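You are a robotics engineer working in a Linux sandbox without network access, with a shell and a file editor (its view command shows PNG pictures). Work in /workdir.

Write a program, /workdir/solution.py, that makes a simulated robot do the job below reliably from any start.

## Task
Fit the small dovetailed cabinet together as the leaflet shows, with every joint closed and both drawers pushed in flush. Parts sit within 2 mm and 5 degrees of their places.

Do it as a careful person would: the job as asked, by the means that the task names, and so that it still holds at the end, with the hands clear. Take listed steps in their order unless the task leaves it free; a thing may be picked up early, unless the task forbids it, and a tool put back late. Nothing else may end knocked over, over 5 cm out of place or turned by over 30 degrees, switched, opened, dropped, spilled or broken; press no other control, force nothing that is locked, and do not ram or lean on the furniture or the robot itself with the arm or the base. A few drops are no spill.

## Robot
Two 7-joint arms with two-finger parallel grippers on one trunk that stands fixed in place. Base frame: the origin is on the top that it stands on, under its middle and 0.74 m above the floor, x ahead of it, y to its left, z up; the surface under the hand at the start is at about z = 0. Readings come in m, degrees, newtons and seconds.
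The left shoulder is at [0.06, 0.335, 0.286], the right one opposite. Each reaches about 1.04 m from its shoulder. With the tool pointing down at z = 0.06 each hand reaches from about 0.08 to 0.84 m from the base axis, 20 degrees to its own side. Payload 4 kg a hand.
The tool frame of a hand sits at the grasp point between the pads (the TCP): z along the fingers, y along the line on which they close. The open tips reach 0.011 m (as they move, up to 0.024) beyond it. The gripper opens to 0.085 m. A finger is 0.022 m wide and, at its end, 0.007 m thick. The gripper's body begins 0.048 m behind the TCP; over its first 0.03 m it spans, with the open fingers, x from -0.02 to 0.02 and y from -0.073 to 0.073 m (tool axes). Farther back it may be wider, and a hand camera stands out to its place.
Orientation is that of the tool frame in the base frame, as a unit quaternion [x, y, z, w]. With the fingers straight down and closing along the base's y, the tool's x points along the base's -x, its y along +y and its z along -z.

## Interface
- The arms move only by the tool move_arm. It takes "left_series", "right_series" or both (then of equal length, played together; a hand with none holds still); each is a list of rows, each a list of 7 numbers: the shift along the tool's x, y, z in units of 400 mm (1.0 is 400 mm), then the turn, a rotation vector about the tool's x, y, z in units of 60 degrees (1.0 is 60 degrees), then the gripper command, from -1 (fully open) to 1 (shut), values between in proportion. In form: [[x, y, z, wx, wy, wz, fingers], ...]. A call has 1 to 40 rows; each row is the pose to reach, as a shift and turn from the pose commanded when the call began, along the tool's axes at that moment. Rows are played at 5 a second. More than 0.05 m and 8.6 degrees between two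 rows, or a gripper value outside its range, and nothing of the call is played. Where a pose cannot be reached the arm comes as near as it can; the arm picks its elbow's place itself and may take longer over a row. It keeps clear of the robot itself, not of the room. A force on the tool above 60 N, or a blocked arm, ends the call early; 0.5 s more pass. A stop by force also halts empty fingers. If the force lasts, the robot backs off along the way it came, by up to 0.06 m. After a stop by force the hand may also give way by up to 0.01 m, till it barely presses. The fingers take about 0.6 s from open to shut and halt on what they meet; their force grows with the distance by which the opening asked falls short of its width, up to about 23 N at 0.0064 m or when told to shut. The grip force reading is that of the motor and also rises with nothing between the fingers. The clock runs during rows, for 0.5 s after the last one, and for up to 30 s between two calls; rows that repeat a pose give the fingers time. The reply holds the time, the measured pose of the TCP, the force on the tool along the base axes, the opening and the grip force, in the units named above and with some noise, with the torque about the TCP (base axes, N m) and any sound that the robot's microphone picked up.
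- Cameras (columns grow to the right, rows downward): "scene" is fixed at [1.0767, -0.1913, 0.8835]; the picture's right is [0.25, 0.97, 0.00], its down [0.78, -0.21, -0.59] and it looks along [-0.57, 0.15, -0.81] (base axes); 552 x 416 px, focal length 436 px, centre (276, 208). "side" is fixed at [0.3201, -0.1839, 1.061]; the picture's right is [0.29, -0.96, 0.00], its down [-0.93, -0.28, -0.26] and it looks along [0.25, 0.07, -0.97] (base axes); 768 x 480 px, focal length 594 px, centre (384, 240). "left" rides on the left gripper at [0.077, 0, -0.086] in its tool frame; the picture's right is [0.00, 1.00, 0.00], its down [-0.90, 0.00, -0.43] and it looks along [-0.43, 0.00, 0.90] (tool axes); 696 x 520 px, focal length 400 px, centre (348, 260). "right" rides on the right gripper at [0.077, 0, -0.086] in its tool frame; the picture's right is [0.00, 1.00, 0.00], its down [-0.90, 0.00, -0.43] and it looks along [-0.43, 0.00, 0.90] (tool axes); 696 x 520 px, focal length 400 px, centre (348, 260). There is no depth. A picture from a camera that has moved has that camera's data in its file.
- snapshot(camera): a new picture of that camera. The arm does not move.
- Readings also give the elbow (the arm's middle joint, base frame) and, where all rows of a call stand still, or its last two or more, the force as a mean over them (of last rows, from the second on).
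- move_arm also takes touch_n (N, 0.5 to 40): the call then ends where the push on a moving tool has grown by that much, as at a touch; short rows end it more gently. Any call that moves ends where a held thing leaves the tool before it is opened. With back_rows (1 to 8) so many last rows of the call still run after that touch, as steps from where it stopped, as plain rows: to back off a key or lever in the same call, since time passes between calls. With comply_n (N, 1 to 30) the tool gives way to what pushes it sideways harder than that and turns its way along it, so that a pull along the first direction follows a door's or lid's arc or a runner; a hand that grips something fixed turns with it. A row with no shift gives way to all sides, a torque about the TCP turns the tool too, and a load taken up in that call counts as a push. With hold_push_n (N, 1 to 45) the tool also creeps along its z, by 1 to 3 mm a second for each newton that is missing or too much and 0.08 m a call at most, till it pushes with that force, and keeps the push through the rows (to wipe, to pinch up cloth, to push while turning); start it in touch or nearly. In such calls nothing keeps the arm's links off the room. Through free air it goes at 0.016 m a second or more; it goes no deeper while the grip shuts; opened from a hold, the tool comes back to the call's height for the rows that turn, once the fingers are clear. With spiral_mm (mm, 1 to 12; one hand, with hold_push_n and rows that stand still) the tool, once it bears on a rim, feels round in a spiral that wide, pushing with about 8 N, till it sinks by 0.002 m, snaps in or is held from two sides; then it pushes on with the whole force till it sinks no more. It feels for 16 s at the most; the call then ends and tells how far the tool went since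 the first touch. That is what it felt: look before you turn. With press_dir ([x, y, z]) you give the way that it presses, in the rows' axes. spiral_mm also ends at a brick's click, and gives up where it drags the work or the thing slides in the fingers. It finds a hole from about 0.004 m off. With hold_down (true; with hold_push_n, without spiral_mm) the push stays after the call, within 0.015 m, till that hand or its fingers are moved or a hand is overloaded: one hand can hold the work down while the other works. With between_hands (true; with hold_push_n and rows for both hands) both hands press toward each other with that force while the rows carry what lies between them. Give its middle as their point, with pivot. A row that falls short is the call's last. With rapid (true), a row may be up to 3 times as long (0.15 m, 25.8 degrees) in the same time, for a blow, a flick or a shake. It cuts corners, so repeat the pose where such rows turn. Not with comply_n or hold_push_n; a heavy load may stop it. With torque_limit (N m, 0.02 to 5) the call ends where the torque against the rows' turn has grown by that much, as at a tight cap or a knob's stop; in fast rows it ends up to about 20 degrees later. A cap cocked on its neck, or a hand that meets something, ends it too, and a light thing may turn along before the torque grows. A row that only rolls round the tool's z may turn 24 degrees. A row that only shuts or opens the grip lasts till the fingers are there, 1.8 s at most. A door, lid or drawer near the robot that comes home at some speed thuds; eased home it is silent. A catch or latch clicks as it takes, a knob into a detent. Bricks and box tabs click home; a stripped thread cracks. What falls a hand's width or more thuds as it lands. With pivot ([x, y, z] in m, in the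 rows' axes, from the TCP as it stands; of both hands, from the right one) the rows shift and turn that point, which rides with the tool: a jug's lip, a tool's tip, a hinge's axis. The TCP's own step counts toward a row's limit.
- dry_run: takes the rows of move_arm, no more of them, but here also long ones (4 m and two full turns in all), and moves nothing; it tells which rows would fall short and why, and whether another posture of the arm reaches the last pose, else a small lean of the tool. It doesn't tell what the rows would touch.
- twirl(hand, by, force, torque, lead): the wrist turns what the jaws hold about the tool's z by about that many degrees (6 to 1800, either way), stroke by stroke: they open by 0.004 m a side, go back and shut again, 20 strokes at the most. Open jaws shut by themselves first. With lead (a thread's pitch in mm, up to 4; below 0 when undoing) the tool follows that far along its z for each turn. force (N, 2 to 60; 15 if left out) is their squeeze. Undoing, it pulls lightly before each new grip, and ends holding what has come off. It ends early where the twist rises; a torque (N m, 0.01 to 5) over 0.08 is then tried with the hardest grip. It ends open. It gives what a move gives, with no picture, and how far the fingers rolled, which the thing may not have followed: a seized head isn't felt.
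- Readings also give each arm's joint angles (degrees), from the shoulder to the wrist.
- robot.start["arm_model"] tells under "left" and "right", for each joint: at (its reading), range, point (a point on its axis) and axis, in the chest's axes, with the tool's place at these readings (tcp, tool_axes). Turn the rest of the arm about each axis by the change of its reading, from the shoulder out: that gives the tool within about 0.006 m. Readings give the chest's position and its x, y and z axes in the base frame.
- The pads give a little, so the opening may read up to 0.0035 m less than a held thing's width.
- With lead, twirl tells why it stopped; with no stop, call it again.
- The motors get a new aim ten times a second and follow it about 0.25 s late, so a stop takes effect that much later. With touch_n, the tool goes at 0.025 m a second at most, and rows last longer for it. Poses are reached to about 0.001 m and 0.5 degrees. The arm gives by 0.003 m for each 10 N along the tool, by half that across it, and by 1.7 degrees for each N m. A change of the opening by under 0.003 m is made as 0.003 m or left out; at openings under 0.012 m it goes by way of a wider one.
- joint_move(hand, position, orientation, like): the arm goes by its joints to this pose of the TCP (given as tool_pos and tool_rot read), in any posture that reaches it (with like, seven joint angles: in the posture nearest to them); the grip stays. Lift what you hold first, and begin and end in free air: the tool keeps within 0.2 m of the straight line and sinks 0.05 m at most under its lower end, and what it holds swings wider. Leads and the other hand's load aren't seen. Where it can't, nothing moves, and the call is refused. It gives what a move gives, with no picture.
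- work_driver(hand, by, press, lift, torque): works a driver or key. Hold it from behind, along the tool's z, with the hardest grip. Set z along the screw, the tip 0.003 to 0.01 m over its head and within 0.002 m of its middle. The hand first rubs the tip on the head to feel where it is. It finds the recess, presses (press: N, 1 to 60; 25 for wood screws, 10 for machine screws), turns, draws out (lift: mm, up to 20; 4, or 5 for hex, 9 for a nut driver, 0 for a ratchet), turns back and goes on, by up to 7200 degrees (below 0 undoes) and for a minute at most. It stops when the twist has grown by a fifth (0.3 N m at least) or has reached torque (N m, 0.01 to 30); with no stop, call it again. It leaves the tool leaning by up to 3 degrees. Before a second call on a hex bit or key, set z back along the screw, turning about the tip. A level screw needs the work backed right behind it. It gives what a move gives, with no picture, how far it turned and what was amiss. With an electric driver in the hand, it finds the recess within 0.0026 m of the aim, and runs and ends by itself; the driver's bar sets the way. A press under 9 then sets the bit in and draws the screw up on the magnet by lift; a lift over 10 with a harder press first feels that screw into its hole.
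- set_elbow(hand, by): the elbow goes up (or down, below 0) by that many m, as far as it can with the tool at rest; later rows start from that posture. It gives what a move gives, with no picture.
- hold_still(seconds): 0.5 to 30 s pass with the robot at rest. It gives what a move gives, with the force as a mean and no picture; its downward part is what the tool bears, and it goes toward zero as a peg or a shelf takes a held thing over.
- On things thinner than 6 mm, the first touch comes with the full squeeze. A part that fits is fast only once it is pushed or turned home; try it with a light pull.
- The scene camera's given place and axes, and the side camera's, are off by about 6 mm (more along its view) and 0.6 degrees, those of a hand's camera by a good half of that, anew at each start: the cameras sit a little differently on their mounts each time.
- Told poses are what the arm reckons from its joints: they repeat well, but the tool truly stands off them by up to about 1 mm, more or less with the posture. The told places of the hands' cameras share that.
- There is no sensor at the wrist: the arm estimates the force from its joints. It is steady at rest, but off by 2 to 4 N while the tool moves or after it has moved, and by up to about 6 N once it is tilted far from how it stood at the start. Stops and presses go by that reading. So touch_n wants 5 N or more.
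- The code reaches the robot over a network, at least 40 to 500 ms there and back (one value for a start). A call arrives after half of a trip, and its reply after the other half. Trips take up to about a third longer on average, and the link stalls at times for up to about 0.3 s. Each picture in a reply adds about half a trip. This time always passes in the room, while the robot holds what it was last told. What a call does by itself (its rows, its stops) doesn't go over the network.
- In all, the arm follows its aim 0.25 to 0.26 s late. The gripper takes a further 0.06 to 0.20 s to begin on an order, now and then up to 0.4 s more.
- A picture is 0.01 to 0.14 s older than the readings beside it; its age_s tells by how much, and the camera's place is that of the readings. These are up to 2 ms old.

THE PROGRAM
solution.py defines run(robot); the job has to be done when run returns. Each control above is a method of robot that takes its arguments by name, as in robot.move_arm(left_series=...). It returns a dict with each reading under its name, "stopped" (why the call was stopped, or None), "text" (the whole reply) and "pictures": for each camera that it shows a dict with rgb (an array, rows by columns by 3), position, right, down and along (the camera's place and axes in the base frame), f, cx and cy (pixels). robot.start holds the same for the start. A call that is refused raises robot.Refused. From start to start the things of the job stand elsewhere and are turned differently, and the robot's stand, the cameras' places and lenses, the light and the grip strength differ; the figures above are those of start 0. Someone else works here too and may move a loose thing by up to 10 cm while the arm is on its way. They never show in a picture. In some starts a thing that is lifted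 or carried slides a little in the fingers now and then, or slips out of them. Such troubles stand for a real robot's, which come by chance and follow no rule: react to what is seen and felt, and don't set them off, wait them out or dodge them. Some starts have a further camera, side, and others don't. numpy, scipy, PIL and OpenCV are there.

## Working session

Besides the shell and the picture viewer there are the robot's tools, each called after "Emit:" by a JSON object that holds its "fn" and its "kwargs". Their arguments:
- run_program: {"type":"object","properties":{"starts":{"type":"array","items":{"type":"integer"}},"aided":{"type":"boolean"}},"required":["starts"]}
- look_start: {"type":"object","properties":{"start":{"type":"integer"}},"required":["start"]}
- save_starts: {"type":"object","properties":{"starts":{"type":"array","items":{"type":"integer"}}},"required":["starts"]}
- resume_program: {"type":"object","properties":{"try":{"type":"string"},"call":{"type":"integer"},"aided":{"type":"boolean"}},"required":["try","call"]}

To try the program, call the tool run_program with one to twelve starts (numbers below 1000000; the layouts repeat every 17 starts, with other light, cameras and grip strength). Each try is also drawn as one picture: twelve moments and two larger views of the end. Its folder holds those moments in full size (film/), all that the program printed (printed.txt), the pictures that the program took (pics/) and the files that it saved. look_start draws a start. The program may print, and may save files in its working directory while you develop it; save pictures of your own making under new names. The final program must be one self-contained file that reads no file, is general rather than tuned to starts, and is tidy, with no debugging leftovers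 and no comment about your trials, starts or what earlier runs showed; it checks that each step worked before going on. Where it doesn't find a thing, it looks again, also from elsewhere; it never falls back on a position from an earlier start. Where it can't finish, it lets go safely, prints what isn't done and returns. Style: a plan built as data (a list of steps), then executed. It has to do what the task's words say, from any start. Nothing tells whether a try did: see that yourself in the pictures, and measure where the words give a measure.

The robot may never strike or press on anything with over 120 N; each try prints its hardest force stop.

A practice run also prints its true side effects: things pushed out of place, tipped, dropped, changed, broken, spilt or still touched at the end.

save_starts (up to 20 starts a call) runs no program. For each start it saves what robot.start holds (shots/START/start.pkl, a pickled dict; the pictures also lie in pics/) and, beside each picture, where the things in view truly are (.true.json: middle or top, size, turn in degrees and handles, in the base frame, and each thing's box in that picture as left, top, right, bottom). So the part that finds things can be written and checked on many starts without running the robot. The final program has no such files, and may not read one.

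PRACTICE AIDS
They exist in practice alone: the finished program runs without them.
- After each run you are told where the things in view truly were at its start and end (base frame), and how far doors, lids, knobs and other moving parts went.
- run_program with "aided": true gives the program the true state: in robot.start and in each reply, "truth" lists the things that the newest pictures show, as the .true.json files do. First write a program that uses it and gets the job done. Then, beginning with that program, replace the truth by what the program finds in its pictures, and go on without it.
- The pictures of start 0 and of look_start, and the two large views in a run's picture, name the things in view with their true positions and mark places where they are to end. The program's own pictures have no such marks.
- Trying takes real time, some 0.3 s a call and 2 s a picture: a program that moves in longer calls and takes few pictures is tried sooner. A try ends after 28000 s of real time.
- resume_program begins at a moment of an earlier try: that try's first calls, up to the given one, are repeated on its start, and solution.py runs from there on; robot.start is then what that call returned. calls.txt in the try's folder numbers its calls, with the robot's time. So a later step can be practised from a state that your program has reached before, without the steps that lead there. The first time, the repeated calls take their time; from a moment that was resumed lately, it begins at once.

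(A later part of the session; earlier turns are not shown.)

```bash
cd /workdir; ls; ls dev runs; cat dev/base.py dev/kin0.py
```

```text
dev
mont.py
pics
runs
shots
solution.py
start0
tab.py
dev:
base.py
dims.py
e1.py
geo0.py
kin0.py

runs:
002_start3
003_start3
004_start0
006_start16
007_start16
import numpy as np, cv2, time, os, pickle
from scipy.spatial.transform import Rotation as Rot, Slerp

def Rz(deg): return Rot.from_euler('z', deg, degrees=True).as_matrix()
def Rx(deg): return Rot.from_euler('x', deg, degrees=True).as_matrix()
def Ry(deg): return Rot.from_euler('y', deg, degrees=True).as_matrix()
DOWN = np.diag([-1., 1., -1.])
CAM_P = np.array([0.077, 0, -0.086])
CAM_R = np.array([[0, 1, 0], [-0.903, 0, -0.43], [-0.43, 0, 0.903]]).T

class Bot:
    def __init__(s, robot):
        s.r = robot; s.last = robot.start; s.grip = {'left': -1., 'right': -1.}
        s.shots = []
    def pose(s, h):
        return np.array(s.last[h + '_tool_pos']), Rot.from_quat(s.last[h + '_tool_rot']).as_matrix()
    def rows(s, h, p, R, g=None, step=0.045, turn=8., hold=0):
        p0, R0 = s.pose(h)
        d = R0.T @ (np.array(p) - p0); w = Rot.from_matrix(R0.T @ R).as_rotvec(degrees=True)
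        n = int(max(1, np.ceil(np.linalg.norm(d) / step), np.ceil(np.linalg.norm(w) / turn)))
        if g is not None: s.grip[h] = g
        rows = [list(d * (i + 1) / n / 0.4) + list(w * (i + 1) / n / 60) + [s.grip[h]] for i in range(n)]
        return rows + [rows[-1]] * hold
    def go(s, h, p, R, g=None, step=0.045, turn=8., hold=0, **kw):
        rows = s.rows(h, p, R, g, step, turn, hold)
        s.last = s.r.move_arm(**{h + '_series': rows}, **kw)
        pp, RR = s.pose(h)
        print('go', h, np.round(p, 4), 'err mm', np.round((pp - p) * 1000, 1), 'deg', np.round(Rot.from_matrix(RR @ R.T).as_rotvec(degrees=True), 2), 'F', s.last[h + '_force'], 'w', s.last[h + '_width'], 'stop', s.last['stopped'], 'pics', list(s.last.get('pictures', {})), 'q', s.last[h + '_joint angles'], 't', s.last['clock'])
        return s.last
    def snap(s, cam):
        r = s.r.snapshot(camera=cam)
        return r['pictures'][cam]
    def look(s, h, target, dist, yaw, elev):
        """camera looks at target from dist; heading yaw; elev 90 = straight down"""
        a = np.array([np.cos(np.radians(elev)), 0, -np.sin(np.radians(elev))])
        C = Rz(yaw) @ np.array([[0, 1, 0], np.cross(a, [0, 1, 0]), a]).T
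        R = C @ CAM_R.T
        R = Rot.from_matrix(R).as_matrix()
        p = np.array(target) - dist * C[:, 2] - R @ CAM_P
        return p, R
def ry(a):
    c,s=np.cos(a),np.sin(a); o,z=np.ones_like(a),np.zeros_like(a)
    return np.stack([c,z,s,z,o,z,-s,z,c],-1).reshape(np.shape(a)+(3,3))
def rz(a):
    c,s=np.cos(a),np.sin(a); o,z=np.ones_like(a),np.zeros_like(a)
    return np.stack([c,-s,z,s,c,z,z,z,o],-1).reshape(np.shape(a)+(3,3))
class Kin:
    def __init__(s,start,h):
        m=start['arm_model'][h]; P=np.array(m['point']+[m['tcp']]); A=np.array(m['axis']+m['tool_axes']); q=np.radians(m['at'])
        for j in range(6,-1,-1):
            R=Rot.from_rotvec(-q[j]*A[j]/np.linalg.norm(A[j])).as_matrix()
            P[j+1:]=(P[j+1:]-P[j])@R.T+P[j]; A[j+1:]=A[j+1:]@R.T
        s.P=P+start['chest position']; s.sign=np.sign(A[:7].sum(1)); s.R0=np.round(A[7:].T); s.lim=np.array(m['range'])
        s.S=np.array([*s.P[0,:2],s.P[1,2]]); s.L=np.diff(s.P[[1,3,5,7],2])
    def fk(s,q):
        t=np.radians(q)*s.sign; R=np.eye(3); p=[np.broadcast_to(s.P[0],t.shape[:-1]+(3,))]
        for j in range(7):
            R=R@(ry if j%2 else rz)(t[...,j]); p.append(p[-1]+R@(s.P[j+1]-s.P[j]))
        return np.stack(p,-2),R@s.R0
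    def ik(s,p,R,psi,fs,fw):
        aim=np.broadcast_to(p,psi.shape+(3,)).copy(); a,b,c=s.L
        for _ in range(5):
            v=aim-c*R[...,2]-s.S; d=np.linalg.norm(v,axis=-1,keepdims=True); v=v/d; d=d.clip(a-b+.01,a+b-1e-4)
            side=np.cross([0,0,1.],v); side/=np.linalg.norm(side,axis=-1,keepdims=True); up=np.cross(v,side)
            k=(a*a+d*d-b*b)/(2*a*d); u=k*v+np.sqrt(1-k*k)*(np.cos(psi)[...,None]*up+np.sin(psi)[...,None]*side)
            t1=np.arctan2(fs*u[...,1],fs*u[...,0]); t2=fs*np.arccos(u[...,2].clip(-1,1)); M=rz(t1)@ry(t2)
            f=np.einsum('...ji,...j->...i',M,(d*v-a*u)/b); t3=np.arctan2(f[...,1],f[...,0]); t4=np.arccos(f[...,2].clip(-1,1))
            M=np.swapaxes(M@rz(t3)@ry(t4),-1,-2)@R@s.R0.T
            t5=np.arctan2(fw*M[...,1,2],fw*M[...,0,2]); t6=fw*np.arccos(M[...,2,2].clip(-1,1)); t7=np.arctan2(fw*M[...,2,1],-fw*M[...,2,0])
            q=np.degrees(np.stack([t1,t2,t3,t4,t5,t6,t7],-1))*s.sign
            err=p-s.fk(q)[0][...,7,:]; aim+=err
        margin=np.minimum(q-s.lim[:,0],s.lim[:,1]-q).min(-1)
        return q,np.where(np.linalg.norm(err,axis=-1)<.002,margin,-99)
def jm(b,h,p,R,maxpsi=40):
    k=Kin(b.r.start,h); psi=np.radians(np.arange(-maxpsi,maxpsi+1,5.)); q,m=k.ik(np.array(p,float),R,psi,1,1)
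    sc=np.minimum(m,25)-abs(np.degrees(psi))*.15; i=sc.argmax()
    if m[i]<2: print('no ik',p); return False
    t0=b.last['clock']; w0=time.time()
    try: b.last=b.r.joint_move(hand=h,position=[float(x) for x in p],orientation=Rot.from_matrix(R).as_quat().tolist(),like=q[i].tolist())
    except b.r.Refused as e: print('refused',e,q[i].round()); return False
    pp,RR=b.pose(h)
    print('jm',h,np.round(p,3),'err',np.round((pp-p)*1000,1),'dq',np.round(b.last[h+'_joint angles']-q[i],1),'q',q[i].round(),'dt',round(b.last['clock']-t0,1),b.last['stopped'],'fk',np.round((k.fk(np.array(b.last[h+'_joint angles']))[0][7]-pp)*1000,1),round(time.time()-w0,1))
    return True
```

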